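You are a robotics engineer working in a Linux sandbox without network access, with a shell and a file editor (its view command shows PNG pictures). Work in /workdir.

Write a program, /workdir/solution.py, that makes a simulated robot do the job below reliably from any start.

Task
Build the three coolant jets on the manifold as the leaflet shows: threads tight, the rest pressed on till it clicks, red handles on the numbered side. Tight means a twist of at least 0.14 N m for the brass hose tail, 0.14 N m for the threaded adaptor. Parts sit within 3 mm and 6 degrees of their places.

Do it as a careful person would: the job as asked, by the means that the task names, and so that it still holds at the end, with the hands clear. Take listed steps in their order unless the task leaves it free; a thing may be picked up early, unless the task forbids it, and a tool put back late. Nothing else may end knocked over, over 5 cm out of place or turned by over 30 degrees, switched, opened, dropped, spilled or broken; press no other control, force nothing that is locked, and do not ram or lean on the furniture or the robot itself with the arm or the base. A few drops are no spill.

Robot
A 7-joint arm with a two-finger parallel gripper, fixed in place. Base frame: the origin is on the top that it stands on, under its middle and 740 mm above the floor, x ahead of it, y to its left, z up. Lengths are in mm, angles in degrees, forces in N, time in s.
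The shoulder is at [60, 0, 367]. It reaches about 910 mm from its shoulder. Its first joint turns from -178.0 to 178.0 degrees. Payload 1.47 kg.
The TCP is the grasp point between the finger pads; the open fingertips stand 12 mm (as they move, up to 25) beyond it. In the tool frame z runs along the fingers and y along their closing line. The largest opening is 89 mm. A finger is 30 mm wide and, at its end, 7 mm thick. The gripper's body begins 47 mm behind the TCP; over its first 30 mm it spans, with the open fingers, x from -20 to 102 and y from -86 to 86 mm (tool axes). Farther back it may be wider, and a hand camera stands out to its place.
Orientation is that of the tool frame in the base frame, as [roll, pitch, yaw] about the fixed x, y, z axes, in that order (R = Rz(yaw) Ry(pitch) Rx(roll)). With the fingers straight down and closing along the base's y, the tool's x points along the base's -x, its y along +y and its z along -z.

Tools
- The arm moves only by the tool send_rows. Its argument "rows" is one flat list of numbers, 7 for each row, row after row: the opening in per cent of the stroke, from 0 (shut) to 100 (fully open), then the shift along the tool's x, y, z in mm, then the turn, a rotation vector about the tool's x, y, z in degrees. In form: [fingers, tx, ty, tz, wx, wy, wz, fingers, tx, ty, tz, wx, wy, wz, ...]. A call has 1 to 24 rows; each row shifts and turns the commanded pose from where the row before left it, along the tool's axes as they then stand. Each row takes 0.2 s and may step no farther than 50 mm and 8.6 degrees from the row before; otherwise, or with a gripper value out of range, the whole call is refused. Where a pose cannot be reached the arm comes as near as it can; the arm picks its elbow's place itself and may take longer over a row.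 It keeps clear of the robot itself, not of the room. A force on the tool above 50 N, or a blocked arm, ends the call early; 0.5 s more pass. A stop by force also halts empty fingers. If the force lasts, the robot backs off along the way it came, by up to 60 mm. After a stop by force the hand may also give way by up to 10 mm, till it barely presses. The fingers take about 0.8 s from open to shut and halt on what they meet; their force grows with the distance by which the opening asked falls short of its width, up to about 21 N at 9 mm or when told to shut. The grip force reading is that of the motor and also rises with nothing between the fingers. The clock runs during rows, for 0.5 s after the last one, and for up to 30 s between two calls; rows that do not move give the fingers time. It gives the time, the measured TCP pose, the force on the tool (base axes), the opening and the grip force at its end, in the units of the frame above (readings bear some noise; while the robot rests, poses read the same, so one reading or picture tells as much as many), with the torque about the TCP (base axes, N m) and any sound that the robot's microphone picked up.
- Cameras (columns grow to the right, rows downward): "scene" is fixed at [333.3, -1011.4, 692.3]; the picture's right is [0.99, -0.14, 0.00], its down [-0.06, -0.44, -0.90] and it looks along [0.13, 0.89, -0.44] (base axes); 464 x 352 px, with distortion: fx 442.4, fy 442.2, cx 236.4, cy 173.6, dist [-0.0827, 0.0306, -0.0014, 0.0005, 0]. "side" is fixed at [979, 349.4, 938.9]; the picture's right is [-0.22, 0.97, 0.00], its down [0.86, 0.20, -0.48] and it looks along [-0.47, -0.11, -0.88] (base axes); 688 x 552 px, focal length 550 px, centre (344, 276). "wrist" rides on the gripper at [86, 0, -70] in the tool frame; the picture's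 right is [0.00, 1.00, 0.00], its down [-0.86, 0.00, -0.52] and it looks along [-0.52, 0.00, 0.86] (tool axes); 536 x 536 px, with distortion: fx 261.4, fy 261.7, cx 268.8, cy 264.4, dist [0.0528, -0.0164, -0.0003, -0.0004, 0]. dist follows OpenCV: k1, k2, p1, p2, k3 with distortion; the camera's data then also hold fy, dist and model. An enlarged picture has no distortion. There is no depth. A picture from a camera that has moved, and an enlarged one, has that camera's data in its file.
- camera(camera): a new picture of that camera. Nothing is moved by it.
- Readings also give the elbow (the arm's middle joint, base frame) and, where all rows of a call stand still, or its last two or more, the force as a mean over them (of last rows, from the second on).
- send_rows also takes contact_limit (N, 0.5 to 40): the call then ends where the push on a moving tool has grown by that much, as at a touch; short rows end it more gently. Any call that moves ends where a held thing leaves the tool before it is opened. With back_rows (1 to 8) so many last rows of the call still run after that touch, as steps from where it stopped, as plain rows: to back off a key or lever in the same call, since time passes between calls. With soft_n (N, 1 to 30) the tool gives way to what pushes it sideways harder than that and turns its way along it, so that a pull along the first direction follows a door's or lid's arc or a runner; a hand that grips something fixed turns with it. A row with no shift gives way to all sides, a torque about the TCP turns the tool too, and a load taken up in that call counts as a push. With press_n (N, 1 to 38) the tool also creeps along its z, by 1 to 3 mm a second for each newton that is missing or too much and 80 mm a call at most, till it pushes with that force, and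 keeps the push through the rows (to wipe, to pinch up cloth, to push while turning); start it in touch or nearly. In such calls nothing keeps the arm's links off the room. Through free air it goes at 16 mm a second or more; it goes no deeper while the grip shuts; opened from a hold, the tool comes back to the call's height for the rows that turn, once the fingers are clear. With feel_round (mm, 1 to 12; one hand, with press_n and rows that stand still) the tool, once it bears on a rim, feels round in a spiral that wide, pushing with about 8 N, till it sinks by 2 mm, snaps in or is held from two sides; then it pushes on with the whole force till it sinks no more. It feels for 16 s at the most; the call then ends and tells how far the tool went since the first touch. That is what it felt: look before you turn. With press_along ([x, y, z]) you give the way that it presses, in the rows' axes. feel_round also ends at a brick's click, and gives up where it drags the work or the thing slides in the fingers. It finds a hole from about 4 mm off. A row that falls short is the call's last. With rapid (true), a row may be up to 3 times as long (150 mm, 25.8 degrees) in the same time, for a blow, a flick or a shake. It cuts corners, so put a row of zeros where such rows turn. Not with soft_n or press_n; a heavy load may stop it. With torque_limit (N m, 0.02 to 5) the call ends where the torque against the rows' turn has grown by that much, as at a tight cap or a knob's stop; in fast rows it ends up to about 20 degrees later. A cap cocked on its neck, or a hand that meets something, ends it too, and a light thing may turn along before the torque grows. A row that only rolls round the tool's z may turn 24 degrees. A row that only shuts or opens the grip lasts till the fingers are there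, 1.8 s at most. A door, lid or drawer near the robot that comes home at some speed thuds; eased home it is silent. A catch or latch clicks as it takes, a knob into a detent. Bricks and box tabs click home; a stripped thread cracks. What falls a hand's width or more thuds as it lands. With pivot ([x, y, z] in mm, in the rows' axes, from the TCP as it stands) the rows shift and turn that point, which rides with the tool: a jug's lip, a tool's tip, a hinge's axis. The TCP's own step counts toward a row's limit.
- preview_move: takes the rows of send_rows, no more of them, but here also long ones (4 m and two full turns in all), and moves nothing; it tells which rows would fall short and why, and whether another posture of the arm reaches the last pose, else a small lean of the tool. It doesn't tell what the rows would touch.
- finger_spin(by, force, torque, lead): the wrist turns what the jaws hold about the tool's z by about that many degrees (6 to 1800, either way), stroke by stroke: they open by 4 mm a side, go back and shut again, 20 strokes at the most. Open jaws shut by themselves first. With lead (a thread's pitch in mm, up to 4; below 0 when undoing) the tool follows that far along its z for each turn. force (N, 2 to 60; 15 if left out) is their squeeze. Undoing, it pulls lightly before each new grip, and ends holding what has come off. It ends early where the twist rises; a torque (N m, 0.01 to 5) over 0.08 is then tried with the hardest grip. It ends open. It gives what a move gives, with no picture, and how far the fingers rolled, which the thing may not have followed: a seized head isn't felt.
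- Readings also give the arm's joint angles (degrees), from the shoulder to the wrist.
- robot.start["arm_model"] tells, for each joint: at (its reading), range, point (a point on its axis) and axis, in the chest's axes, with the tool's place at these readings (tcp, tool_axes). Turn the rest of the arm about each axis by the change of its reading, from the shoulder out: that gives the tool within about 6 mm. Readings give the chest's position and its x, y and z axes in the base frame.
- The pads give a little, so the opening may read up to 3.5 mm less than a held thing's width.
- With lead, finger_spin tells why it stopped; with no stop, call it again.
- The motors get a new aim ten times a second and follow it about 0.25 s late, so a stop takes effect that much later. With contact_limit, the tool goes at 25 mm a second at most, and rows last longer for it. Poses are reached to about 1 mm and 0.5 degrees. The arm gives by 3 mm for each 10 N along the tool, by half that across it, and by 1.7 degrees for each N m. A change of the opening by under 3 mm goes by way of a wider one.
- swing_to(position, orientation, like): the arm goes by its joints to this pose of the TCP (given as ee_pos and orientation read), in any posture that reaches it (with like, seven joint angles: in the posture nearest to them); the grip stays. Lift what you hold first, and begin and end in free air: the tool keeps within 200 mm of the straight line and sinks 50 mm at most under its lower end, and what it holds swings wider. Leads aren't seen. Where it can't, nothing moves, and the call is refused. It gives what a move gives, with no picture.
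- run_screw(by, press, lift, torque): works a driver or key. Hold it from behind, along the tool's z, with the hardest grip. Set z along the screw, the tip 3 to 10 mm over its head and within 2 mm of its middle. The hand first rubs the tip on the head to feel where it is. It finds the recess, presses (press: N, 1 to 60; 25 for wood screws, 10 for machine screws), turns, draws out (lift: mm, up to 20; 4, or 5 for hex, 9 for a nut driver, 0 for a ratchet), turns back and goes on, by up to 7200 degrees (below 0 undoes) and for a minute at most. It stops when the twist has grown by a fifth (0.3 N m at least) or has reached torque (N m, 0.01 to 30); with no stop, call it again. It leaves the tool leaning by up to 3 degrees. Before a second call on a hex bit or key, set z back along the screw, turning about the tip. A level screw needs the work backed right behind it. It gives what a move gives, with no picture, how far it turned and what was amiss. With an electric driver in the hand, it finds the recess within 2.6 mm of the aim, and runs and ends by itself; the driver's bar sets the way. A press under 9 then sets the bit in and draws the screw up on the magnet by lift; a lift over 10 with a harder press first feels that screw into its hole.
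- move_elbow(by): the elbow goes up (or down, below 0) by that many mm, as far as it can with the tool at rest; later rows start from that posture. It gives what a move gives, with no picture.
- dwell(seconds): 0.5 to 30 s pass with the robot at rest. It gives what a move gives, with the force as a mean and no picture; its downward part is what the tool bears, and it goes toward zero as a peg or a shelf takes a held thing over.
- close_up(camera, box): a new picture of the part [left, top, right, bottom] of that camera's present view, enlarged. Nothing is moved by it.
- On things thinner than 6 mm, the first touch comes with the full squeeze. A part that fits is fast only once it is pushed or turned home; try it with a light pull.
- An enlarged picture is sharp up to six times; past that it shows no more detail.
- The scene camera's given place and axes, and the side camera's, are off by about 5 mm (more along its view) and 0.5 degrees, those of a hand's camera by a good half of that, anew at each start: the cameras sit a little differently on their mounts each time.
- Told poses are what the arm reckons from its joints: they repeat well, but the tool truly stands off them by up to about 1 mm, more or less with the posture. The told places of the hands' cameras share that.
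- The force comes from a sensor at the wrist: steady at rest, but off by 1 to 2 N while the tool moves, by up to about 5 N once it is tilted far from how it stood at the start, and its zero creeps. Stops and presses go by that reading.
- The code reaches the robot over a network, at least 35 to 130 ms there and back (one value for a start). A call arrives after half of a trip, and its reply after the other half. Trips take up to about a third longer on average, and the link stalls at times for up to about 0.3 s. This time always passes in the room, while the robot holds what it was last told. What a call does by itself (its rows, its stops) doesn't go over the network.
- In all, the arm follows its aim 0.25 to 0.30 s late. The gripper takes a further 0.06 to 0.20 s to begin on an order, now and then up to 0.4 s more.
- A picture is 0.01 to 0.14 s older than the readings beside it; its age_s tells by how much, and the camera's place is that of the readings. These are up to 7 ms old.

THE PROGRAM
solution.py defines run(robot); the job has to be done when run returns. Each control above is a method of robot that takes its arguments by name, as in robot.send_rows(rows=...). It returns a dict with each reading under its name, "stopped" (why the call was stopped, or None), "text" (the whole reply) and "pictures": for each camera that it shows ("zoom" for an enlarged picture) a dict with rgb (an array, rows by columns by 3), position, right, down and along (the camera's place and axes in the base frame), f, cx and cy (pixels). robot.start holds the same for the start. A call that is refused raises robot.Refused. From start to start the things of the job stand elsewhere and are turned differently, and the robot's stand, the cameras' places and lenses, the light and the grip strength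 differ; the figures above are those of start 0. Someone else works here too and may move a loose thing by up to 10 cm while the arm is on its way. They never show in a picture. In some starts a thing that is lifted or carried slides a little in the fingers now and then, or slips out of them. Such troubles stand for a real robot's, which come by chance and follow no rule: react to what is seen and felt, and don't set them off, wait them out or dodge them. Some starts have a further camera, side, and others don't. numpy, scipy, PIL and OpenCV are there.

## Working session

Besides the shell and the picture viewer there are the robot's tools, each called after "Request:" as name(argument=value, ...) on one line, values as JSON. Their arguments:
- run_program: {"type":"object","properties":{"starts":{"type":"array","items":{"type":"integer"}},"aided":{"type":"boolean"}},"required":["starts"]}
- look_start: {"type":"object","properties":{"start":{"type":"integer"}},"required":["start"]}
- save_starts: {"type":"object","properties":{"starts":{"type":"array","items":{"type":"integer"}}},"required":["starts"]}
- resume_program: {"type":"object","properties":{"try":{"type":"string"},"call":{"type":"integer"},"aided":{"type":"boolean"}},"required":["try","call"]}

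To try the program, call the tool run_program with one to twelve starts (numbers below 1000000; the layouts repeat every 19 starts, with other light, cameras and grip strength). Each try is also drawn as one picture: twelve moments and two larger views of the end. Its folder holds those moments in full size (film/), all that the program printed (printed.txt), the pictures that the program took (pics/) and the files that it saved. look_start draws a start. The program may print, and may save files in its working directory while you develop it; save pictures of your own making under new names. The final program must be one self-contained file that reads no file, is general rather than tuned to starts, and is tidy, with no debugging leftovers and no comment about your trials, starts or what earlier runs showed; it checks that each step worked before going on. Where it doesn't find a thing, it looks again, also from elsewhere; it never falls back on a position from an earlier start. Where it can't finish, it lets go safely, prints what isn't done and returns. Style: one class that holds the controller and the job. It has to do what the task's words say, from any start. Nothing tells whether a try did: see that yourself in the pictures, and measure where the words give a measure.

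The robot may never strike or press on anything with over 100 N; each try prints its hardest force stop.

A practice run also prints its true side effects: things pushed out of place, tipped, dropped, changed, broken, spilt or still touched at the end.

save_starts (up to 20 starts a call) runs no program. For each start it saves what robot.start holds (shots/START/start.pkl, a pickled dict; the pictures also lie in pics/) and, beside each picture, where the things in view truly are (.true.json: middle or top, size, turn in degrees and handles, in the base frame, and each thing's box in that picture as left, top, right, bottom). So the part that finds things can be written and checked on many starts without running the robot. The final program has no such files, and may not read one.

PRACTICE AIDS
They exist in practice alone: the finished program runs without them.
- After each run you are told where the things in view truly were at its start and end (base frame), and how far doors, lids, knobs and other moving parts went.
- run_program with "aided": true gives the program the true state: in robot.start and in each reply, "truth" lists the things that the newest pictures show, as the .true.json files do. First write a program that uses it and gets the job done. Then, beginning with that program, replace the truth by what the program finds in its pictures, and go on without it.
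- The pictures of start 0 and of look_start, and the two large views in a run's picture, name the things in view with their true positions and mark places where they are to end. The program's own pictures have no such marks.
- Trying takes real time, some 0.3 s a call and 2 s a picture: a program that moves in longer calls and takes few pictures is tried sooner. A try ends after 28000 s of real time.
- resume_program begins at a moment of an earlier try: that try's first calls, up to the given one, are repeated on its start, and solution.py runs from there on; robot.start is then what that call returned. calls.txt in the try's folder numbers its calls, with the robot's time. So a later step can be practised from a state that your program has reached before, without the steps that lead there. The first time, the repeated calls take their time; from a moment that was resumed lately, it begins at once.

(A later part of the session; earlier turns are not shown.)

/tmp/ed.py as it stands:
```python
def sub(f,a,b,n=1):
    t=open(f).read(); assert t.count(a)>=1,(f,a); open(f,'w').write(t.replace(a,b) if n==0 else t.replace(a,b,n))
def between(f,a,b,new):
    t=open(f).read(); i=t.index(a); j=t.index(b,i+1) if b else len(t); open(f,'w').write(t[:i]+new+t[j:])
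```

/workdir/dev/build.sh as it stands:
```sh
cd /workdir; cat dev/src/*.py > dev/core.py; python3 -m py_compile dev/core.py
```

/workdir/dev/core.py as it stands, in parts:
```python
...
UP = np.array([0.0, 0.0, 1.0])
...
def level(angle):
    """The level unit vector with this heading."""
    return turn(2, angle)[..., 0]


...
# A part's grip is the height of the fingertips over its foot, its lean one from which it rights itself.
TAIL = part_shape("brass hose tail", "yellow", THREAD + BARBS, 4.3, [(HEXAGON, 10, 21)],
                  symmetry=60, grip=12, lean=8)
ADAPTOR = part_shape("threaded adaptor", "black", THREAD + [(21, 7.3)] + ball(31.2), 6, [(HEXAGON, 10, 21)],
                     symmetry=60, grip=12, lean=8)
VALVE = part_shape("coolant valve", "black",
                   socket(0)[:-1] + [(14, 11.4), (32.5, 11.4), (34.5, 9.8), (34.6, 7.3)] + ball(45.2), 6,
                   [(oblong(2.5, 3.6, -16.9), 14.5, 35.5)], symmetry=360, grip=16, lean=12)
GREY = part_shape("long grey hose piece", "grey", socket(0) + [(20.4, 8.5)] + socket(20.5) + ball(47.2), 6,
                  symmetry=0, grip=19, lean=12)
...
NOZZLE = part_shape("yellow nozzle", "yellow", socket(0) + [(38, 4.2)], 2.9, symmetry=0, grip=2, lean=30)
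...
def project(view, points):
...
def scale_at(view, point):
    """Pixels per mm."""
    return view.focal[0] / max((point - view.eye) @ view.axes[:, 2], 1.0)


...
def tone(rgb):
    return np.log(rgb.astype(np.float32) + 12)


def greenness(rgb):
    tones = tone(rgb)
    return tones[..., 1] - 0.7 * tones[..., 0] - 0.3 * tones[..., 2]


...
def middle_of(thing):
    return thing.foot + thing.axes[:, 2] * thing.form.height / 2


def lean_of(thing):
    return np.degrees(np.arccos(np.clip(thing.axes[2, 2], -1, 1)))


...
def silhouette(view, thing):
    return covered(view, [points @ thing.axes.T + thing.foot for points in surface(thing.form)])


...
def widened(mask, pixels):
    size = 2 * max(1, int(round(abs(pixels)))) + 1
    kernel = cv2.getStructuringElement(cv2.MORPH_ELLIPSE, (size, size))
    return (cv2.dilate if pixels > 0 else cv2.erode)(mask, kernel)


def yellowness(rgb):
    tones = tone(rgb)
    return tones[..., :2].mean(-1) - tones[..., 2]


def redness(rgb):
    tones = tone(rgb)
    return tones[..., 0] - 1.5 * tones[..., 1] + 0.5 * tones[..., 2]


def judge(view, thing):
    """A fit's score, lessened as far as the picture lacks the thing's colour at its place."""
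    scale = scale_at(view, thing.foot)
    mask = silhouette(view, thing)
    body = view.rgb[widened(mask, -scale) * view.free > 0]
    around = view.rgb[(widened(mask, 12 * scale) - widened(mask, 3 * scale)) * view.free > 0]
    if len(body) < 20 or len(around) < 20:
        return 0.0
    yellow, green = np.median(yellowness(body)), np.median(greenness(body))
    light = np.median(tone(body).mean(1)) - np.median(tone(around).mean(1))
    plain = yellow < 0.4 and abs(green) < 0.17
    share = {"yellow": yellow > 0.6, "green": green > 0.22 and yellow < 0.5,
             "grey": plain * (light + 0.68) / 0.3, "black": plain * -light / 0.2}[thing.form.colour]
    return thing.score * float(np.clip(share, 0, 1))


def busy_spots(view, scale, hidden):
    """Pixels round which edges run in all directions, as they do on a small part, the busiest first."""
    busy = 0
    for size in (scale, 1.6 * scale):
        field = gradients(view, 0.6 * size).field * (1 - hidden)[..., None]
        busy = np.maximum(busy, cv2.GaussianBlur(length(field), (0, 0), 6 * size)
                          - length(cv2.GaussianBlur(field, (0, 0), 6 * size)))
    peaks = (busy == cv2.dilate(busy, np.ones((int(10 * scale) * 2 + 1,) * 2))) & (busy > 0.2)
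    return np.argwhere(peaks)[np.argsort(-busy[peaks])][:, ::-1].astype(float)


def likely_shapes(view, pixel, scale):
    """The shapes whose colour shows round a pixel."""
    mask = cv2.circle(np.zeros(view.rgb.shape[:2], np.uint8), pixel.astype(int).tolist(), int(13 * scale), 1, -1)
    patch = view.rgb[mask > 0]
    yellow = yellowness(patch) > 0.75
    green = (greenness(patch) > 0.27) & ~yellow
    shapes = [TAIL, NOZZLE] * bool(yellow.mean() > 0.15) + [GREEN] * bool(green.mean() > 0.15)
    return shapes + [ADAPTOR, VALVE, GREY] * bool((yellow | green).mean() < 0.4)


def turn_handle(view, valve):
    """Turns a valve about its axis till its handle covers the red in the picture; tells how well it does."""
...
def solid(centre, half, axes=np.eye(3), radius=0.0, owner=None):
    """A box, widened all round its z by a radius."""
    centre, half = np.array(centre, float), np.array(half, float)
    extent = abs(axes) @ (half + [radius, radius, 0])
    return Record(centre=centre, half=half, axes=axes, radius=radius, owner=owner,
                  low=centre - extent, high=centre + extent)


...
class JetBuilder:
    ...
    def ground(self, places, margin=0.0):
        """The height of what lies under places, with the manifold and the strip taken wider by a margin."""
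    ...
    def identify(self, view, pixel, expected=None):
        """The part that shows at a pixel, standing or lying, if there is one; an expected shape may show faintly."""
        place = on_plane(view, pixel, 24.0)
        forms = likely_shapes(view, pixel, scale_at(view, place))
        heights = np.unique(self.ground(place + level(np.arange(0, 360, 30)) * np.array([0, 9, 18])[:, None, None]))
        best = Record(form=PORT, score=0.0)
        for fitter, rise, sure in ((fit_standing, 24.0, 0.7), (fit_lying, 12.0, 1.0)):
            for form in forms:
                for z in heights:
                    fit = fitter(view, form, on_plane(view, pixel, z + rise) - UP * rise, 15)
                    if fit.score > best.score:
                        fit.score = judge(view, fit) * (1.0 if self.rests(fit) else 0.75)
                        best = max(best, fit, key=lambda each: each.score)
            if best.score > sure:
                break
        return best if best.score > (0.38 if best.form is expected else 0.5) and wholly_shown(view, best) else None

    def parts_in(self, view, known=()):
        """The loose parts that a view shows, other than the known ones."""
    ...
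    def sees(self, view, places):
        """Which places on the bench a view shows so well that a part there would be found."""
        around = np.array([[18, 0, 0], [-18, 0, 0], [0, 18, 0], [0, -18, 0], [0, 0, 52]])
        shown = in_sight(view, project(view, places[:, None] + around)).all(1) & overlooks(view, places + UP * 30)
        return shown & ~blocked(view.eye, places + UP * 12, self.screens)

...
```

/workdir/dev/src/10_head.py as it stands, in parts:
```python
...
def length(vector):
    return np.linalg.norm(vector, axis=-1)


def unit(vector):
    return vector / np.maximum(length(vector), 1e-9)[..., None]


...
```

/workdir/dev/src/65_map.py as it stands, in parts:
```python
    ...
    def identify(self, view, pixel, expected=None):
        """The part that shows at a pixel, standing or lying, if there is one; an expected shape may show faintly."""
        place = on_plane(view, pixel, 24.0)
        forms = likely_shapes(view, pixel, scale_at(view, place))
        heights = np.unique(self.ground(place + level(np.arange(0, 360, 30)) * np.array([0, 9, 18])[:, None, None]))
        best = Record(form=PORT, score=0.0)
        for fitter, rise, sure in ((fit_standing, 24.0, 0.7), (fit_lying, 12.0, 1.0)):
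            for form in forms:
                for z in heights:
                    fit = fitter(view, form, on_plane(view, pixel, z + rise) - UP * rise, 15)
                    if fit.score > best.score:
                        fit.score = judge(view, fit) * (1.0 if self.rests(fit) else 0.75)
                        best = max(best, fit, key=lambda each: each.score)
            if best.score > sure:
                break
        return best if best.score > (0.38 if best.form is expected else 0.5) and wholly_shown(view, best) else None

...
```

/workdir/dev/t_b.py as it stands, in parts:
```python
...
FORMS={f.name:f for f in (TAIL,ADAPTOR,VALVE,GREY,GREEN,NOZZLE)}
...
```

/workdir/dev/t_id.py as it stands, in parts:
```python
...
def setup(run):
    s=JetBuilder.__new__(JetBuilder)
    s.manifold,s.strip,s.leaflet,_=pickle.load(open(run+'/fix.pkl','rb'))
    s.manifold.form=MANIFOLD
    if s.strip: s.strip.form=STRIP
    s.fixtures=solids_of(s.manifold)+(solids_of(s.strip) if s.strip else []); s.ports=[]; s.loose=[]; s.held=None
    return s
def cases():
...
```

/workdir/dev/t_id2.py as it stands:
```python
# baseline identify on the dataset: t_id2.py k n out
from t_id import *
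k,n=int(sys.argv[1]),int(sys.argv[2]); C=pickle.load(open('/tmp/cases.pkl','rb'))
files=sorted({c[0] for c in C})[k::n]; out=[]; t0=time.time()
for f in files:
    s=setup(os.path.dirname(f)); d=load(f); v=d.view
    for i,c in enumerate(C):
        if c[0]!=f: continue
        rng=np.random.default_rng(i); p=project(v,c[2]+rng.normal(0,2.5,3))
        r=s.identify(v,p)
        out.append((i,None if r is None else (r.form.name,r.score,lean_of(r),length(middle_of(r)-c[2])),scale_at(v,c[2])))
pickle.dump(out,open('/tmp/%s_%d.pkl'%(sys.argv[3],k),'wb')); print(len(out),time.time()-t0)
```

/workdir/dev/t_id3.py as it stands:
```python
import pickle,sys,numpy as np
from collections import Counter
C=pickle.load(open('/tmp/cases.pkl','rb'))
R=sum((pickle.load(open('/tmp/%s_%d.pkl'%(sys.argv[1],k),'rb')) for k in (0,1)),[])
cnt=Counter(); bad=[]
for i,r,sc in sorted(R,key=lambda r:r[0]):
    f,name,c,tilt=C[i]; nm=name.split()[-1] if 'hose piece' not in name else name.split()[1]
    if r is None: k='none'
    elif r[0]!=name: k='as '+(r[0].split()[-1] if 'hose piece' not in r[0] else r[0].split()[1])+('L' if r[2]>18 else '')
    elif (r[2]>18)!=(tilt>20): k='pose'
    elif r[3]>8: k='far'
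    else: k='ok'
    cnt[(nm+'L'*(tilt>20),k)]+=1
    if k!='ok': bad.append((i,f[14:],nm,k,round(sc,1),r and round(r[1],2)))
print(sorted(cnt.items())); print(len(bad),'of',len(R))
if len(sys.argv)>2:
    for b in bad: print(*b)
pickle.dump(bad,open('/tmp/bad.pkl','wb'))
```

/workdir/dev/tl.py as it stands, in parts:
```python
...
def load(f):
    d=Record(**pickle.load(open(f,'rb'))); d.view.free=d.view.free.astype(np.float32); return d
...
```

View /workdir/dev/m1.png

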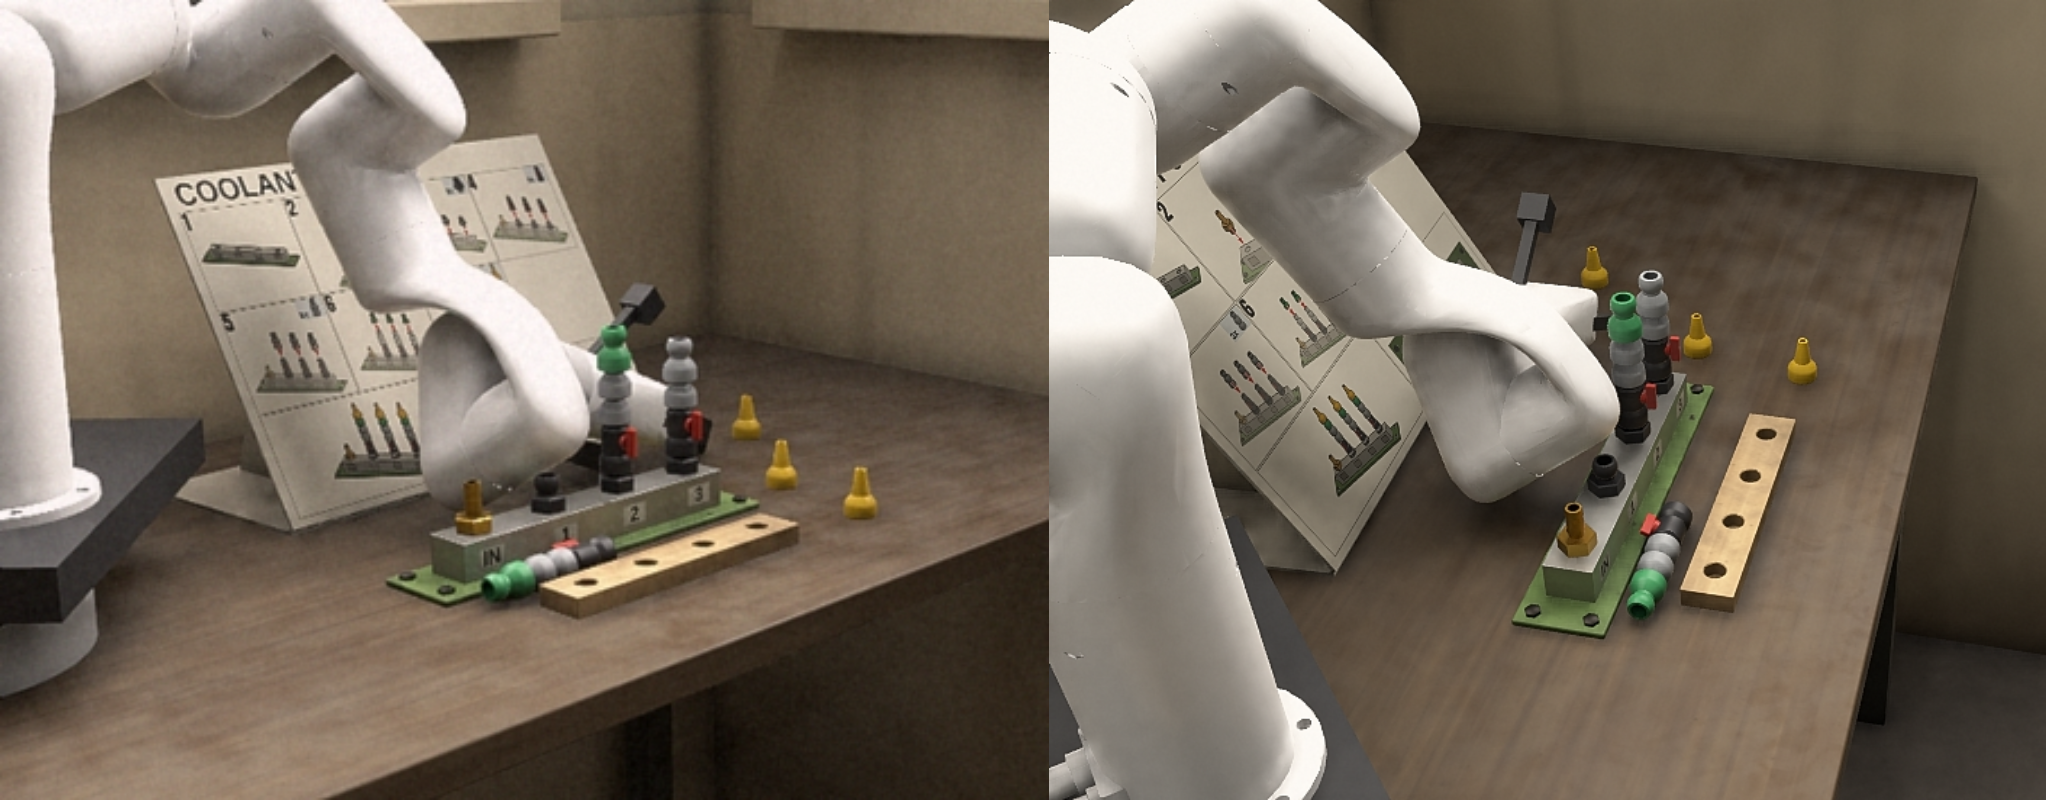

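View /workdir/m1.png

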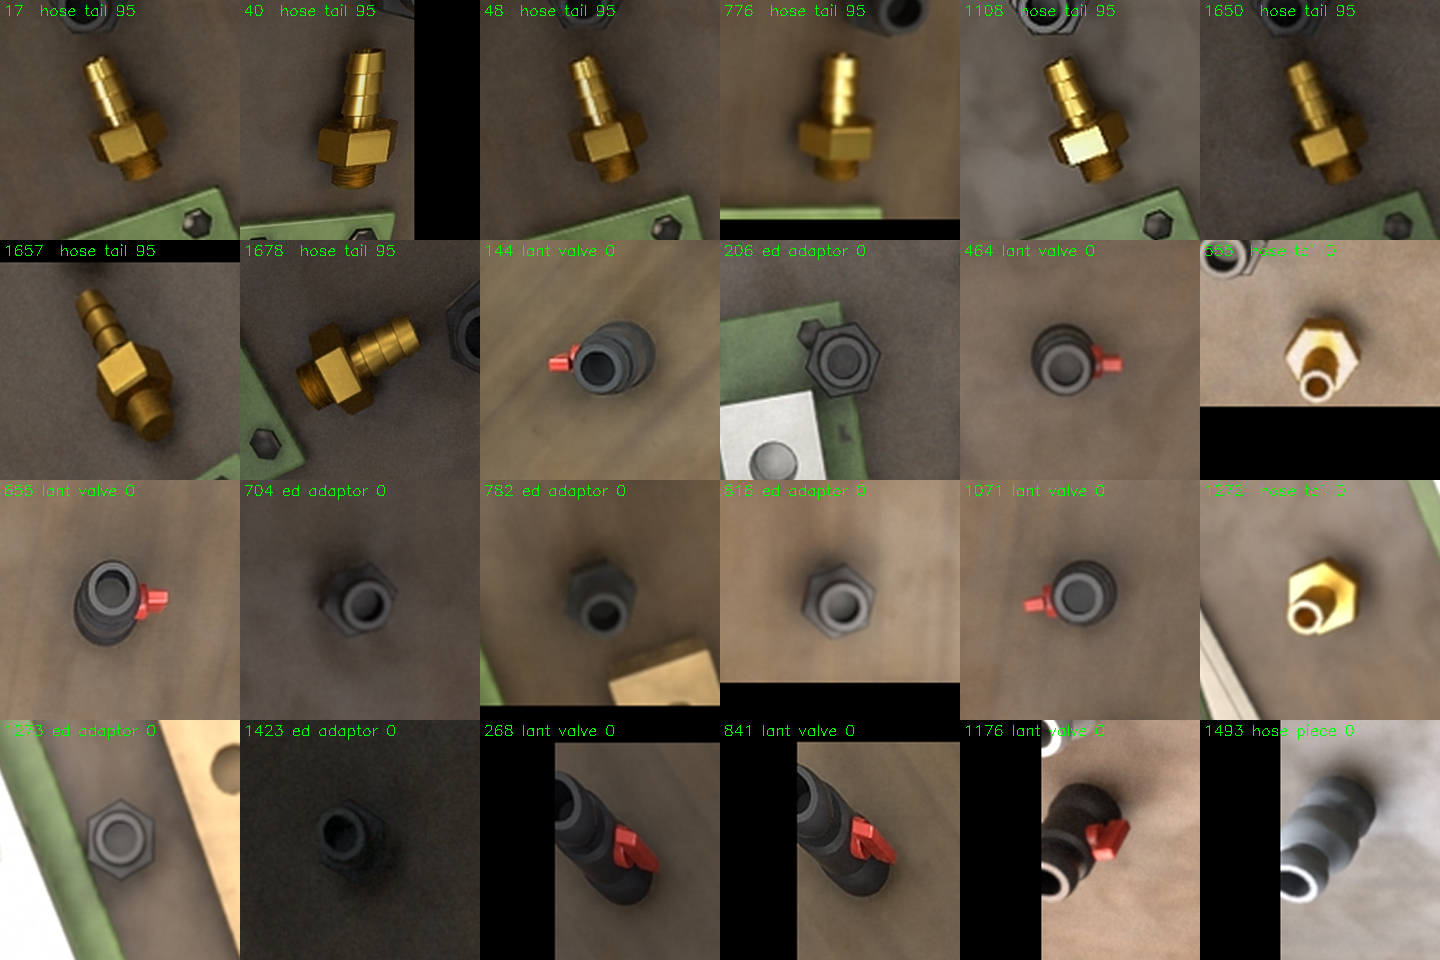

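```bash
cd /workdir/dev; cat > t_id6.py <<'EOF'
from t_id import *
C=pickle.load(open('/tmp/cases.pkl','rb')); F=dict(sum((pickle.load(open('/tmp/feat_%d.pkl'%k,'rb')) for k in (0,1)),[]))
G={}; last=None
for i in sorted(F):
    if C[i][0]!=last: last=C[i][0]; v=load(last).view; RED=np.clip((redness(v.rgb)-.35)*4,0,1)*v.free
    G[i]={}
    for key,(foot,axes,score) in F[i].items():
        th=Record(form=FORMS[key.rstrip('L')] if key.endswith('L') else FORMS[key],foot=foot,axes=axes,score=score)
        scale=scale_at(v,foot); mask=silhouette(v,th)
        body=v.rgb[widened(mask,-scale)*v.free>0]; around=v.rgb[(widened(mask,12*scale)-widened(mask,3*scale))*v.free>0]
        if len(body)<20 or len(around)<20: continue
        y=np.percentile(yellowness(body),[25,50,75,90]); L=tone(body).mean(1); la=np.median(tone(around).mean(1))
        near=widened(mask,9*scale)>0
        G[i][key]=dict(score=score,y=y,g=np.median(greenness(body)),l=np.percentile(L,[10,25,50,75,90])-la,la=la,red=RED[near].sum()/scale**2,
                       off=length(middle_of(th)-C[i][2]),judge=judge(v,th),ya=np.median(yellowness(around)),steep=-unit(foot-v.eye)[2],
                       handle=turn_handle(v,Record(**vars(th))) if th.form is VALVE else 0)
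pickle.dump(G,open('/tmp/G.pkl','wb'))
EOF
time python t_id6.py; cat > t_id7.py <<'EOF'
from t_id import *
C=pickle.load(open('/tmp/cases.pkl','rb')); G=pickle.load(open('/tmp/G.pkl','rb'))
P=lambda a:np.percentile(a,[0,1,5,50,95,99,100],axis=0).T.round(2)
for f in (TAIL,ADAPTOR,VALVE,GREY,NOZZLE):
    I=[i for i in G if C[i][1]==f.name and C[i][3]<20 and f.name in G[i] and G[i][f.name]['off']<8]
    print('==',f.name,len(I),'of',sum(C[i][1]==f.name and C[i][3]<20 for i in G))
    g=lambda k,n=f.name:np.array([G[i][n][k] for i in I if n in G[i]])
    print('score',P(g('score'))); print('y50',P(g('y')[:,1]),'y75',P(g('y')[:,2]),'y90',P(g('y')[:,3])); print('l50',P(g('l')[:,2]),'l25',P(g('l')[:,1]),'\nl75',P(g('l')[:,3]),'l90',P(g('l')[:,4])); print('red',P(g('red')),'g',P(g('g')),'handle',P(g('handle',VALVE.name)))
    for o in (TAIL,ADAPTOR,VALVE,GREY,NOZZLE):
        if o is not f: print('   margin over',o.name[-10:],P([G[i][f.name]['score']-G[i][o.name]['score'] for i in I if o.name in G[i]]))
print()
for i in G:
    if C[i][3]>20 and C[i][1]==TAIL.name: print(i,[(k[-6:],round(G[i][k]['score'],2),round(float(G[i][k]['off']),1)) for k in G[i] if k.endswith('L')])
EOF
python t_id7.py
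```

```text
== brass hose tail 83 of 83
score [0.66 0.72 0.74 0.84 0.89 0.89 0.9 ]
y50 [0.28 0.34 0.47 0.95 1.09 1.14 1.18] y75 [0.71 0.82 0.92 1.21 1.36 1.38 1.38] y90 [1.09 1.12 1.19 1.53 1.69 1.7  1.71]
l50 [-0.47 -0.47 -0.31  0.03  0.43  0.59  0.66] l25 [-0.91 -0.91 -0.8  -0.47  0.02  0.48  0.49] 
l75 [-0.16 -0.14 -0.02  0.37  0.65  0.73  0.75] l90 [-0.09 -0.05  0.07  0.48  0.76  0.81  0.81]
red [ 0.    0.    0.    0.    8.77 16.83 19.34] g [-0.02 -0.02  0.03  0.06  0.09  0.11  0.11] handle [0. 0. 0. 0. 0. 0. 0.]
   margin over ed adaptor [0.08 0.09 0.12 0.23 0.35 0.39 0.42]
   margin over lant valve [0.26 0.26 0.29 0.41 0.52 0.56 0.56]
   margin over hose piece [0.15 0.17 0.19 0.29 0.42 0.45 0.48]
   margin over low nozzle [0.03 0.04 0.05 0.13 0.26 0.28 0.36]
== threaded adaptor 324 of 324
score [0.49 0.53 0.59 0.72 0.83 0.87 0.88]
y50 [-0.08 -0.05 -0.03  0.03  0.1   0.13  0.15] y75 [-0.04 -0.01  0.01  0.07  0.15  0.18  0.2 ] y90 [0.02 0.04 0.06 0.13 0.22 0.26 0.28]
l50 [-1.21 -0.92 -0.7  -0.45 -0.27 -0.17 -0.1 ] l25 [-1.68 -1.23 -0.98 -0.63 -0.42 -0.33 -0.22] 
l75 [-0.45 -0.43 -0.38 -0.21 -0.04  0.04  0.04] l90 [-0.28 -0.19 -0.14  0.03  0.19  0.27  0.42]
red [0.   0.   0.   0.   0.   0.18 0.62] g [-0.05 -0.04 -0.03 -0.01  0.01  0.02  0.03] handle [0. 0. 0. 0. 0. 0. 0.]
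   margin over  hose tail [-0.03 -0.    0.04  0.16  0.27  0.31  0.41]
   margin over lant valve [0.03 0.07 0.09 0.2  0.28 0.35 0.41]
   margin over hose piece [-0.03 -0.03  0.01  0.1   0.2   0.25  0.29]
   margin over low nozzle [0.06 0.13 0.18 0.28 0.38 0.41 0.44]
== coolant valve 305 of 305
score [0.51 0.61 0.64 0.73 0.8  0.82 0.83]
y50 [-0.05 -0.03 -0.01  0.06  0.16  0.18  0.21] y75 [0.01 0.02 0.06 0.14 0.25 0.3  0.33] y90 [0.06 0.1  0.14 0.37 0.6  0.67 0.69]
l50 [-1.61 -1.2  -0.89 -0.51 -0.29 -0.25 -0.19] l25 [-1.81 -1.46 -1.16 -0.69 -0.48 -0.4  -0.37] 
l75 [-1.17 -0.84 -0.62 -0.27 -0.03  0.03  0.08] l90 [-0.39 -0.27 -0.14  0.03  0.24  0.3   0.38]
red [  0.    11.68  31.51 110.84 195.04 229.24 263.71] g [-0.08 -0.06 -0.06 -0.03 -0.    0.01  0.01] handle [0.   0.25 0.41 0.6  0.74 0.78 0.8 ]
   margin over  hose tail [0.03 0.05 0.11 0.28 0.43 0.5  0.53]
   margin over ed adaptor [0.01 0.03 0.07 0.17 0.3  0.36 0.4 ]
   margin over hose piece [-0.05 -0.04 -0.02  0.04  0.11  0.16  0.26]
   margin over low nozzle [-0.07  0.05  0.14  0.33  0.47  0.54  0.55]
== long grey hose piece 305 of 305
score [0.51 0.61 0.67 0.8  0.87 0.88 0.89]
y50 [-0.1  -0.06 -0.05  0.02  0.09  0.12  0.13] y75 [-0.08 -0.05 -0.03  0.03  0.1   0.13  0.14] y90 [-0.07 -0.05 -0.02  0.04  0.12  0.15  0.15]
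l50 [-0.72 -0.45  0.03  0.39  0.64  0.67  0.71] l25 [-1.01 -0.75 -0.29  0.15  0.44  0.51  0.54] 
l75 [-0.3  -0.    0.26  0.58  0.8   0.84  0.85] l90 [0.02 0.33 0.57 0.76 0.9  0.92 1.01]
red [0. 0. 0. 0. 0. 0. 0.] g [-0.04 -0.04 -0.03 -0.    0.02  0.04  0.04] handle [0. 0. 0. 0. 0. 0. 0.]
   margin over  hose tail [0.01 0.04 0.09 0.24 0.35 0.39 0.41]
   margin over ed adaptor [-0.1  -0.04  0.01  0.12  0.24  0.29  0.39]
   margin over lant valve [-0.07 -0.01  0.02  0.12  0.22  0.28  0.38]
   margin over low nozzle [-0.01  0.02  0.09  0.24  0.45  0.5   0.52]
== yellow nozzle 124 of 124
score [0.77 0.81 0.83 0.9  0.96 0.97 0.97]
y50 [1.19 1.21 1.25 1.37 1.46 1.51 1.52] y75 [1.27 1.31 1.35 1.45 1.55 1.59 1.6 ] y90 [1.34 1.38 1.41 1.52 1.64 1.67 1.7 ]
l50 [-0.29 -0.21 -0.13  0.12  0.32  0.37  0.39] l25 [-0.47 -0.44 -0.31 -0.01  0.2   0.28  0.31] 
l75 [-0.17 -0.11  0.01  0.24  0.46  0.5   0.51] l90 [-0.04  0.01  0.11  0.33  0.56  0.62  0.62]
red [0.   0.   0.   0.   3.16 5.01 5.29] g [0.12 0.13 0.16 0.21 0.24 0.25 0.25] handle [0. 0. 0. 0. 0. 0. 0.]
   margin over  hose tail [0.09 0.1  0.14 0.23 0.3  0.35 0.37]
   margin over ed adaptor [0.2  0.23 0.25 0.33 0.45 0.53 0.55]
   margin over lant valve [0.25 0.29 0.35 0.47 0.61 0.64 0.64]
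   margin over hose piece [0.16 0.2  0.23 0.39 0.56 0.63 0.65]

0 [(' tailL', 0.56, 2.2), ('ozzleL', 0.38, 4.8)]
12 [(' tailL', 0.62, 0.4), ('ozzleL', 0.6, 6.1)]
17 [(' tailL', 0.63, 1.9), ('ozzleL', 0.67, 5.6)]
24 [(' tailL', 0.73, 1.0), ('ozzleL', 0.59, 5.6)]
40 [(' tailL', 0.59, 1.5), ('ozzleL', 0.67, 4.7)]
42 [(' tailL', 0.62, 1.5), ('ozzleL', 0.68, 5.8)]
48 [(' tailL', 0.66, 1.6), ('ozzleL', 0.69, 5.7)]
62 [(' tailL', 0.65, 1.6), ('ozzleL', 0.68, 6.0)]
69 [(' tailL', 0.59, 2.9), ('ozzleL', 0.58, 9.9)]
75 [(' tailL', 0.78, 1.2), ('ozzleL', 0.63, 5.9)]
82 [(' tailL', 0.72, 1.1), ('ozzleL', 0.64, 5.3)]
90 [(' tailL', 0.75, 1.2), ('ozzleL', 0.62, 6.0)]
97 [(' tailL', 0.73, 1.5), ('ozzleL', 0.56, 6.1)]
110 [(' tailL', 0.66, 1.3), ('ozzleL', 0.66, 5.3)]
116 [(' tailL', 0.72, 0.7), ('ozzleL', 0.51, 8.5)]
120 [(' tailL', 0.76, 1.0), ('ozzleL', 0.6, 6.2)]
127 [(' tailL', 0.69, 1.8), ('ozzleL', 0.57, 5.0)]
163 [(' tailL', 0.68, 0.9), ('ozzleL', 0.48, 6.5)]
201 [(' tailL', 0.69, 0.8), ('ozzleL', 0.54, 6.3)]
764 [(' tailL', 0.6, 2.1), ('ozzleL', 0.49, 9.2)]
776 [(' tailL', 0.59, 0.8), ('ozzleL', 0.59, 6.6)]
779 [(' tailL', 0.63, 2.3), ('ozzleL', 0.7, 5.8)]
789 [(' tailL', 0.73, 0.6), ('ozzleL', 0.73, 6.1)]
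926 [(' tailL', 0.68, 1.2), ('ozzleL', 0.46, 5.0)]
1091 [(' tailL', 0.69, 0.7), ('ozzleL', 0.48, 3.1)]
1103 [(' tailL', 0.75, 1.1), ('ozzleL', 0.72, 5.2)]
1108 [(' tailL', 0.68, 1.1), ('ozzleL', 0.73, 5.6)]
1115 [(' tailL', 0.74, 0.6), ('ozzleL', 0.58, 6.0)]
1122 [(' tailL', 0.76, 0.9), ('ozzleL', 0.47, 5.2)]
1633 [(' tailL', 0.66, 2.0), ('ozzleL', 0.43, 5.2)]
1645 [(' tailL', 0.69, 0.8), ('ozzleL', 0.68, 3.7)]
1650 [(' tailL', 0.63, 1.0), ('ozzleL', 0.66, 3.9)]
1657 [(' tailL', 0.53, 2.7), ('ozzleL', 0.59, 3.1)]
1674 [(' tailL', 0.63, 2.6), ('ozzleL', 0.63, 3.4)]
1678 [(' tailL', 0.46, 3.1), ('ozzleL', 0.54, 4.9)]
1709 [(' tailL', 0.71, 2.3), ('ozzleL', 0.58, 4.8)]
real	2m2.326s
user	1m59.197s
sys	0m3.036s
```

```bash
cd /workdir/dev; cat > t_id8.py <<'EOF'
from t_id import *
from collections import Counter
C=pickle.load(open('/tmp/cases.pkl','rb')); G=pickle.load(open('/tmp/G.pkl','rb'))
P=lambda a:np.percentile(a,[0,1,5,50,95,99,100],axis=0).T.round(2)
I=[i for i in G if C[i][1]==TAIL.name and C[i][3]>20]
for key in (TAIL.name+'L',NOZZLE.name+'L'):
    print(key,'y50',P([G[i][key]['y'][1] for i in I]),'y25',P([G[i][key]['y'][0] for i in I]),'g',P([G[i][key]['g'] for i in I]))
I=[i for i in G if C[i][1]==NOZZLE.name]
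print('nozzle y25',P([G[i][NOZZLE.name]['y'][0] for i in I]))
def new(key,q):
    f=FORMS[key[:-1] if key.endswith('L') else key]; y=q['y']; g=q['g']; l=q['l'][3]
    plain=y[1]<.4 and y[3]<.9 and abs(g)<.17
    if f is TAIL: s=(y[2]>.6)*np.interp(g,[.11,.17],[1,.8])
    if f is NOZZLE: s=(y[1]>.6)*np.interp(g,[.08,.14],[.8,1])
    if f is GREY: s=plain*np.interp(l,[-.7,-.3,.25],[0,.78,1])
    if f in () or f is ADAPTOR or f is VALVE: s=plain*np.interp(l,[0,.3,.6],[1,.75,0])
    if f is VALVE: s*=np.interp(q['handle'],[0,.3],[.85,1.15])
    return q['score']*s
for judge_ in (lambda k,q:q['judge'],new):
    M={}; bad=[]
    for i in G:
        name=C[i][1]+'L'*(C[i][3]>20)
        if name not in G[i]: continue
        sc={k:judge_(k,q) for k,q in G[i].items()}
        m=sc[name]-max(v for k,v in sc.items() if k!=name); M.setdefault(name,[]).append((m,sc[name]))
        if m<0.02 or sc[name]<.5: bad.append((i,name[-8:],max(sc,key=sc.get)[-8:],round(float(m),2),round(float(sc[name]),2)))
    for k,a in M.items(): print(k,P(a).tolist())
    print(len(bad),bad[:40] if judge_ is new else '')
EOF
python t_id8.py
```

```text
brass hose tailL y50 [0.68 0.7  0.85 0.94 1.03 1.04 1.05] y25 [0.27 0.29 0.4  0.8  0.89 0.94 0.94] g [0.03 0.03 0.04 0.07 0.08 0.09 0.09]
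yellow nozzleL y50 [0.42 0.45 0.53 0.88 1.   1.02 1.03] y25 [0.2  0.2  0.21 0.73 0.87 0.92 0.95] g [0.01 0.02 0.04 0.07 0.08 0.09 0.09]
nozzle y25 [1.04 1.05 1.1  1.25 1.35 1.39 1.41]
brass hose tailL [[-0.08, -0.08, -0.07, 0.13, 0.23, 0.28, 0.29], [0.46, 0.48, 0.55, 0.68, 0.76, 0.78, 0.78]]
threaded adaptor [[-0.35, -0.11, 0.03, 0.16, 0.26, 0.31, 0.41], [0.41, 0.49, 0.59, 0.72, 0.82, 0.87, 0.88]]
yellow nozzle [[0.09, 0.1, 0.14, 0.23, 0.3, 0.35, 0.37], [0.77, 0.81, 0.83, 0.9, 0.96, 0.97, 0.97]]
coolant valve [[-0.05, -0.04, 0.01, 0.16, 0.3, 0.34, 0.4], [0.51, 0.61, 0.64, 0.73, 0.8, 0.82, 0.83]]
long grey hose piece [[-0.45, 0.05, 0.61, 0.8, 0.87, 0.88, 0.89], [0.0, 0.52, 0.66, 0.8, 0.87, 0.88, 0.89]]
brass hose tail [[-0.69, -0.61, -0.55, 0.13, 0.26, 0.28, 0.36], [0.0, 0.0, 0.0, 0.84, 0.89, 0.89, 0.9]]
66 
brass hose tailL [[0.03, 0.04, 0.06, 0.2, 0.3, 0.35, 0.38], [0.46, 0.48, 0.55, 0.68, 0.76, 0.78, 0.78]]
threaded adaptor [[0.05, 0.07, 0.12, 0.22, 0.3, 0.33, 0.4], [0.49, 0.53, 0.59, 0.72, 0.82, 0.86, 0.88]]
yellow nozzle [[0.04, 0.17, 0.28, 0.37, 0.42, 0.47, 0.48], [0.77, 0.77, 0.83, 0.9, 0.96, 0.97, 0.97]]
coolant valve [[0.02, 0.12, 0.17, 0.28, 0.39, 0.44, 0.48], [0.55, 0.68, 0.73, 0.84, 0.91, 0.94, 0.95]]
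long grey hose piece [[0.13, 0.18, 0.27, 0.73, 0.86, 0.87, 0.89], [0.51, 0.59, 0.66, 0.8, 0.87, 0.88, 0.89]]
brass hose tail [[0.15, 0.17, 0.2, 0.29, 0.77, 0.84, 0.84], [0.66, 0.72, 0.74, 0.84, 0.89, 0.89, 0.9]]
3 [(1423, ' adaptor', ' adaptor', 0.11, 0.49), (1424, ' adaptor', ' adaptor', 0.19, 0.49), (1678, 'se tailL', 'se tailL', 0.03, 0.46)]
```

```bash
cd /workdir/dev; cp core.py /tmp/core_old.py; cat > /tmp/e1.py <<'EOF'
import sys; sys.path.insert(0,'/tmp')
from ed import *
f='/workdir/dev/src/35_parts.py'
between(f,'def judge(view, thing):','def busy_spots',
'''def judge(view, thing):
    """A fit's score, weighed by how well the picture's colours at its place suit the thing."""
    scale = scale_at(view, thing.foot)
    mask = silhouette(view, thing)
    body = view.rgb[widened(mask, -scale) * view.free > 0]
    around = view.rgb[(widened(mask, 12 * scale) - widened(mask, 3 * scale)) * view.free > 0]
    if len(body) < 20 or len(around) < 20:
        return 0.0
    yellow, yellower, yellowest = np.percentile(yellowness(body), [50, 75, 90])
    green, red = np.median(greenness(body)), (redness(body) > 0.5).mean()
    light = np.percentile(tone(body).mean(1), 75) - np.median(tone(around).mean(1))
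    plain = yellow < 0.4 and yellowest < 0.9 and abs(green) < 0.17
    black = plain * np.interp(light, [0, 0.3, 0.6], [1, 0.75, 0])
    suits = {"brass": (yellower > 0.6) * np.interp(green, [0.11, 0.17], [1, 0.8]),
             "yellow": (yellow > 0.6) * np.interp(green, [0.08, 0.14], [0.8, 1]),
             "green": green > 0.22 and yellow < 0.5,
             "grey": plain * np.interp(light, [-0.7, -0.3, 0.25], [0, 0.78, 1]),
             "black": black, "black and red": black * np.interp(red, [0, 0.02], [0.85, 1.15])}
    return thing.score * float(suits[thing.form.colour])


''')
sub(f,'bool(yellow.mean() > 0.15)','bool(yellow.mean() > 0.08)')
f='/workdir/dev/src/20_shapes.py'
sub(f,'"brass hose tail", "yellow"','"brass hose tail", "brass"')
sub(f,'"coolant valve", "black"','"coolant valve", "black and red"')
f='/workdir/dev/src/65_map.py'
sub(f,'''                    if fit.score > best.score:
''','''                    if fit.score > 0.8 * best.score:
''')
sub(f,'''        around = np.array([[18, 0, 0], [-18, 0, 0], [0, 18, 0], [0, -18, 0], [0, 0, 52]])
''','''        ring = level(np.arange(0, 360, 90))
        around = np.vstack([18 * ring, 9 * ring + 52 * UP])
''')
EOF
cat /tmp/ed.py; python /tmp/e1.py; sh build.sh; grep -n "def busy_spots" -B4 src/35_parts.py; grep -n "colour" src/*.py mock.py
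export OMP_NUM_THREADS=1 OPENBLAS_NUM_THREADS=1; (python t_id2.py 0 2 new & python t_id2.py 1 2 new & wait); python t_id3.py new v
```

```text
def sub(f,a,b,n=1):
    t=open(f).read(); assert t.count(a)>=1,(f,a); open(f,'w').write(t.replace(a,b) if n==0 else t.replace(a,b,n))
def between(f,a,b,new):
    t=open(f).read(); i=t.index(a); j=t.index(b,i+1) if b else len(t); open(f,'w').write(t[:i]+new+t[j:])
95-             "black": black, "black and red": black * np.interp(red, [0, 0.02], [0.85, 1.15])}
96-    return thing.score * float(suits[thing.form.colour])
97-
98-
99:def busy_spots(view, scale, hidden):
src/20_shapes.py:21:def part_shape(name, colour, profile, bore, prisms=(), **facts):
src/20_shapes.py:23:    return shape(profile, prisms, [(0, height, rim), (0, height, bore)], name=name, colour=colour,
src/35_parts.py:79:    """A fit's score, weighed by how well the picture's colours at its place suit the thing."""
src/35_parts.py:96:    return thing.score * float(suits[thing.form.colour])
src/35_parts.py:111:    """The shapes whose colour shows round a pixel."""
864 209.36535954475403
908 231.67121767997742
[(('adaptor', 'none'), 2), (('adaptor', 'ok'), 322), (('adaptorL', 'ok'), 1), (('green', 'ok'), 335), (('greenL', 'ok'), 2), (('grey', 'none'), 1), (('grey', 'ok'), 304), (('greyL', 'ok'), 2), (('nozzle', 'ok'), 378), (('tail', 'ok'), 83), (('tailL', 'none'), 1), (('tailL', 'ok'), 35), (('valve', 'none'), 4), (('valve', 'ok'), 301), (('valveL', 'ok'), 1)]
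8 of 1772
32 031_start103/v013.pkl grey none 1.2 None
268 031_start108/v007.pkl valve none 1.5 None
841 032_start127/v007.pkl valve none 1.5 None
1176 037_start218/v019.pkl valve none 1.8 None
1423 046_start404/v008.pkl adaptor none 1.4 None
1424 046_start404/v008.pkl adaptor none 1.2 None
1537 046_start406/v007.pkl valve none 1.2 None
1678 046_start407/v018.pkl tail none 2.3 None
```

```bash
cd /workdir/dev; cat > t_id9.py <<'EOF'
# phantoms and misses of parts_in: t_id9.py k n
from t_id import *
k,n=int(sys.argv[1]),int(sys.argv[2]); C=pickle.load(open('/tmp/cases.pkl','rb'))
files=sorted({c[0] for c in C})[k::n]; t0=time.time(); tot=0
for f in files:
    s=setup(os.path.dirname(f)); d=load(f); v=d.view
    if s.leaflet: s.fixtures.append(solid(s.leaflet.foot + s.leaflet.axes @ [0, 150, -70], (215, 156, 72), s.leaflet.axes))
    for q in d.built:
        for p in q: p.form=FORMS[p.form]
    s.ports=[Record(parts=q) for q in d.built]
    P=s.parts_in(v); T=[t for t in d.truth if t['name'] in FORMS]; tot+=len(P)
    for p in P:
        t=min(T,key=lambda t:length(t['centre']-middle_of(p)))
        if t['name']!=p.form.name or length(t['centre']-middle_of(p))>10: print('PH',f[14:],p.form.name,middle_of(p).round(),round(p.score,2),'lean',round(lean_of(p)),'nearest',t['name'][-10:],round(length(t['centre']-middle_of(p))),flush=True)
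    for i,c in enumerate(C):
        if c[0]==f and s.sees(v,(c[2]*[1,1,0]+UP*s.ground(c[2]))[None])[0] and not any(length(c[2]-middle_of(p))<10 for p in P+s.built): print('MISS',i,f[14:],c[1],flush=True)
print(len(files),tot,time.time()-t0)
EOF
export OMP_NUM_THREADS=1 OPENBLAS_NUM_THREADS=1; (python t_id9.py 0 2 > /tmp/ph0.txt & python t_id9.py 1 2 > /tmp/ph1.txt & wait); cat /tmp/ph0.txt /tmp/ph1.txt | sort
```

```text
Still running in the background as job /tmp/bash_jobs.1000/6ca78f7bba87 (pid 12549).
```

```bash
cat /tmp/ph0.txt /tmp/ph1.txt | sort; python3 -c "
import pickle
C=pickle.load(open('/tmp/cases.pkl','rb')); print(len({c[0] for c in C}))"
```

```text
MISS 120 031_start103/v035.pkl brass hose tail
MISS 420 032_start109/v011.pkl long grey hose piece
MISS 48 031_start103/v019.pkl brass hose tail
MISS 75 031_start103/v025.pkl brass hose tail
MISS 90 031_start103/v028.pkl brass hose tail
PH 031_start103/v029.pkl yellow nozzle [607. 305.  11.] 0.51 lean 100 nearest  hose tail 6
442
```

```bash
cd /workdir/dev; cat > t_id10.py <<'EOF'
from t_id import *
C=pickle.load(open('/tmp/cases.pkl','rb'))
for i in map(int,sys.argv[1:]):
    f,name,c,tilt=C[i]; s=setup(os.path.dirname(f)); d=load(f); v=d.view
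    for q in d.built:
        for p in q: p.form=FORMS[p.form]
    s.ports=[Record(parts=q) for q in d.built]
    orig=s.identify
    def ident(view,pixel,e=None):
        near=length(pixel-project(v,c))/scale_at(v,c)
        if near>70: return None
        r=orig(view,pixel,e); print('  spot at %.0f mm'%near,[f.name[-8:] for f in likely_shapes(v,pixel,scale_at(v,c))],r and (r.form.name,round(r.score,2),round(length(middle_of(r)-c)),round(lean_of(r)))); return r
    s.identify=ident; print(i,f[14:],name); s.parts_in(v)
EOF
python t_id10.py 48 75 90 120 420
```

```text
48 031_start103/v019.pkl brass hose tail
  spot at 50 mm [' adaptor', 'nt valve', 'se piece'] ('threaded adaptor', 0.71, 49, 0)
  spot at 18 mm ['ose tail', 'w nozzle'] None
  spot at 48 mm [' adaptor', 'nt valve', 'se piece'] None
  spot at 54 mm [' adaptor', 'nt valve', 'se piece'] None
75 031_start103/v025.pkl brass hose tail
  spot at 54 mm [' adaptor', 'nt valve', 'se piece'] ('threaded adaptor', 0.87, 51, 0)
  spot at 19 mm ['ose tail', 'w nozzle'] None
  spot at 48 mm [' adaptor', 'nt valve', 'se piece'] None
  spot at 57 mm [' adaptor', 'nt valve', 'se piece'] None
90 031_start103/v028.pkl brass hose tail
  spot at 66 mm [' adaptor', 'nt valve', 'se piece'] ('threaded adaptor', 0.85, 54, 0)
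  spot at 18 mm ['ose tail', 'w nozzle'] None
  spot at 44 mm [' adaptor', 'nt valve', 'se piece'] None
  spot at 55 mm [' adaptor', 'nt valve', 'se piece'] None
120 031_start103/v035.pkl brass hose tail
  spot at 64 mm [' adaptor', 'nt valve', 'se piece'] ('threaded adaptor', 0.86, 60, 0)
  spot at 19 mm ['ose tail', 'w nozzle'] None
  spot at 39 mm [' adaptor', 'nt valve', 'se piece'] None
  spot at 50 mm [' adaptor', 'nt valve', 'se piece'] None
  spot at 24 mm ['ose tail', 'w nozzle', ' adaptor', 'nt valve', 'se piece'] None
420 032_start109/v011.pkl long grey hose piece
  spot at 61 mm ['ose tail', 'w nozzle'] ('brass hose tail', 0.68, 75, 0)
  spot at 19 mm [' adaptor', 'nt valve', 'se piece'] None
  spot at 21 mm [' adaptor', 'nt valve', 'se piece'] None
```

```bash
cat /tmp/ph0.txt /tmp/ph1.txt | sort; ps aux | grep t_id9 | head -3
```

```text
MISS 1051 037_start211/v015.pkl long grey hose piece
MISS 120 031_start103/v035.pkl brass hose tail
MISS 420 032_start109/v011.pkl long grey hose piece
MISS 48 031_start103/v019.pkl brass hose tail
MISS 75 031_start103/v025.pkl brass hose tail
MISS 90 031_start103/v028.pkl brass hose tail
PH 031_start103/v029.pkl yellow nozzle [607. 305.  11.] 0.51 lean 100 nearest  hose tail 6
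agent    13079  0.0  0.0   4320  2672 ?        S    13:51   0:00 grep t_id9
```

```bash
kill -- -$(cat /tmp/bash_jobs.1000/6ca78f7bba87/pid); cd /workdir/dev; cat > /tmp/e2.py <<'EOF'
import sys; sys.path.insert(0,'/tmp')
from ed import *
f='/workdir/dev/src/65_map.py'
sub(f,'''for fitter, rise, sure in ((fit_standing, 24.0, 0.7), (fit_lying, 12.0, 1.0)):''','''for fitter, rise, reach, sure in ((fit_standing, 24.0, 19, 0.7), (fit_lying, 12.0, 22, 1.0)):''')
sub(f,'''- UP * rise, 15)''','''- UP * rise, reach)''')
EOF
python /tmp/e2.py; sh build.sh; export OMP_NUM_THREADS=1 OPENBLAS_NUM_THREADS=1; time python t_id10.py 48 75 90 120 420 1051
sed -i 's/files=sorted({c\[0\] for c in C})\[k::n\]/files=sorted({c[0] for c in C if any(a in c[0] for a in sys.argv[3:])})[k::n]/' t_id9.py
python3 -c "
import pickle
C=pickle.load(open('/tmp/cases.pkl','rb')); print(len({c[0] for c in C if '046_' in c[0]}))"
```

```text
48 031_start103/v019.pkl brass hose tail
  spot at 50 mm [' adaptor', 'nt valve', 'se piece'] ('threaded adaptor', 0.71, 49, 0)
  spot at 18 mm ['ose tail', 'w nozzle'] ('brass hose tail', 0.66, 2, 97)
  spot at 48 mm [' adaptor', 'nt valve', 'se piece'] None
  spot at 54 mm [' adaptor', 'nt valve', 'se piece'] None
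75 031_start103/v025.pkl brass hose tail
  spot at 54 mm [' adaptor', 'nt valve', 'se piece'] ('threaded adaptor', 0.87, 51, 0)
  spot at 19 mm ['ose tail', 'w nozzle'] ('brass hose tail', 0.78, 1, 97)
  spot at 48 mm [' adaptor', 'nt valve', 'se piece'] None
  spot at 57 mm [' adaptor', 'nt valve', 'se piece'] None
90 031_start103/v028.pkl brass hose tail
  spot at 66 mm [' adaptor', 'nt valve', 'se piece'] ('threaded adaptor', 0.85, 54, 0)
  spot at 18 mm ['ose tail', 'w nozzle'] ('brass hose tail', 0.75, 1, 96)
  spot at 44 mm [' adaptor', 'nt valve', 'se piece'] None
  spot at 55 mm [' adaptor', 'nt valve', 'se piece'] None
120 031_start103/v035.pkl brass hose tail
  spot at 64 mm [' adaptor', 'nt valve', 'se piece'] ('threaded adaptor', 0.86, 60, 0)
  spot at 19 mm ['ose tail', 'w nozzle'] ('brass hose tail', 0.76, 1, 97)
  spot at 39 mm [' adaptor', 'nt valve', 'se piece'] None
  spot at 50 mm [' adaptor', 'nt valve', 'se piece'] None
420 032_start109/v011.pkl long grey hose piece
  spot at 61 mm ['ose tail', 'w nozzle'] ('brass hose tail', 0.68, 75, 0)
  spot at 19 mm [' adaptor', 'nt valve', 'se piece'] ('long grey hose piece', 0.82, 1, 0)
1051 037_start211/v015.pkl long grey hose piece
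  spot at 17 mm [' adaptor', 'nt valve', 'se piece'] ('long grey hose piece', 0.73, 2, 0)
  spot at 55 mm ['ose tail', 'w nozzle'] ('brass hose tail', 0.81, 55, 0)
  spot at 34 mm [' adaptor', 'nt valve', 'se piece'] None
164
real	0m35.066s
user	0m35.628s
sys	0m0.819s
```

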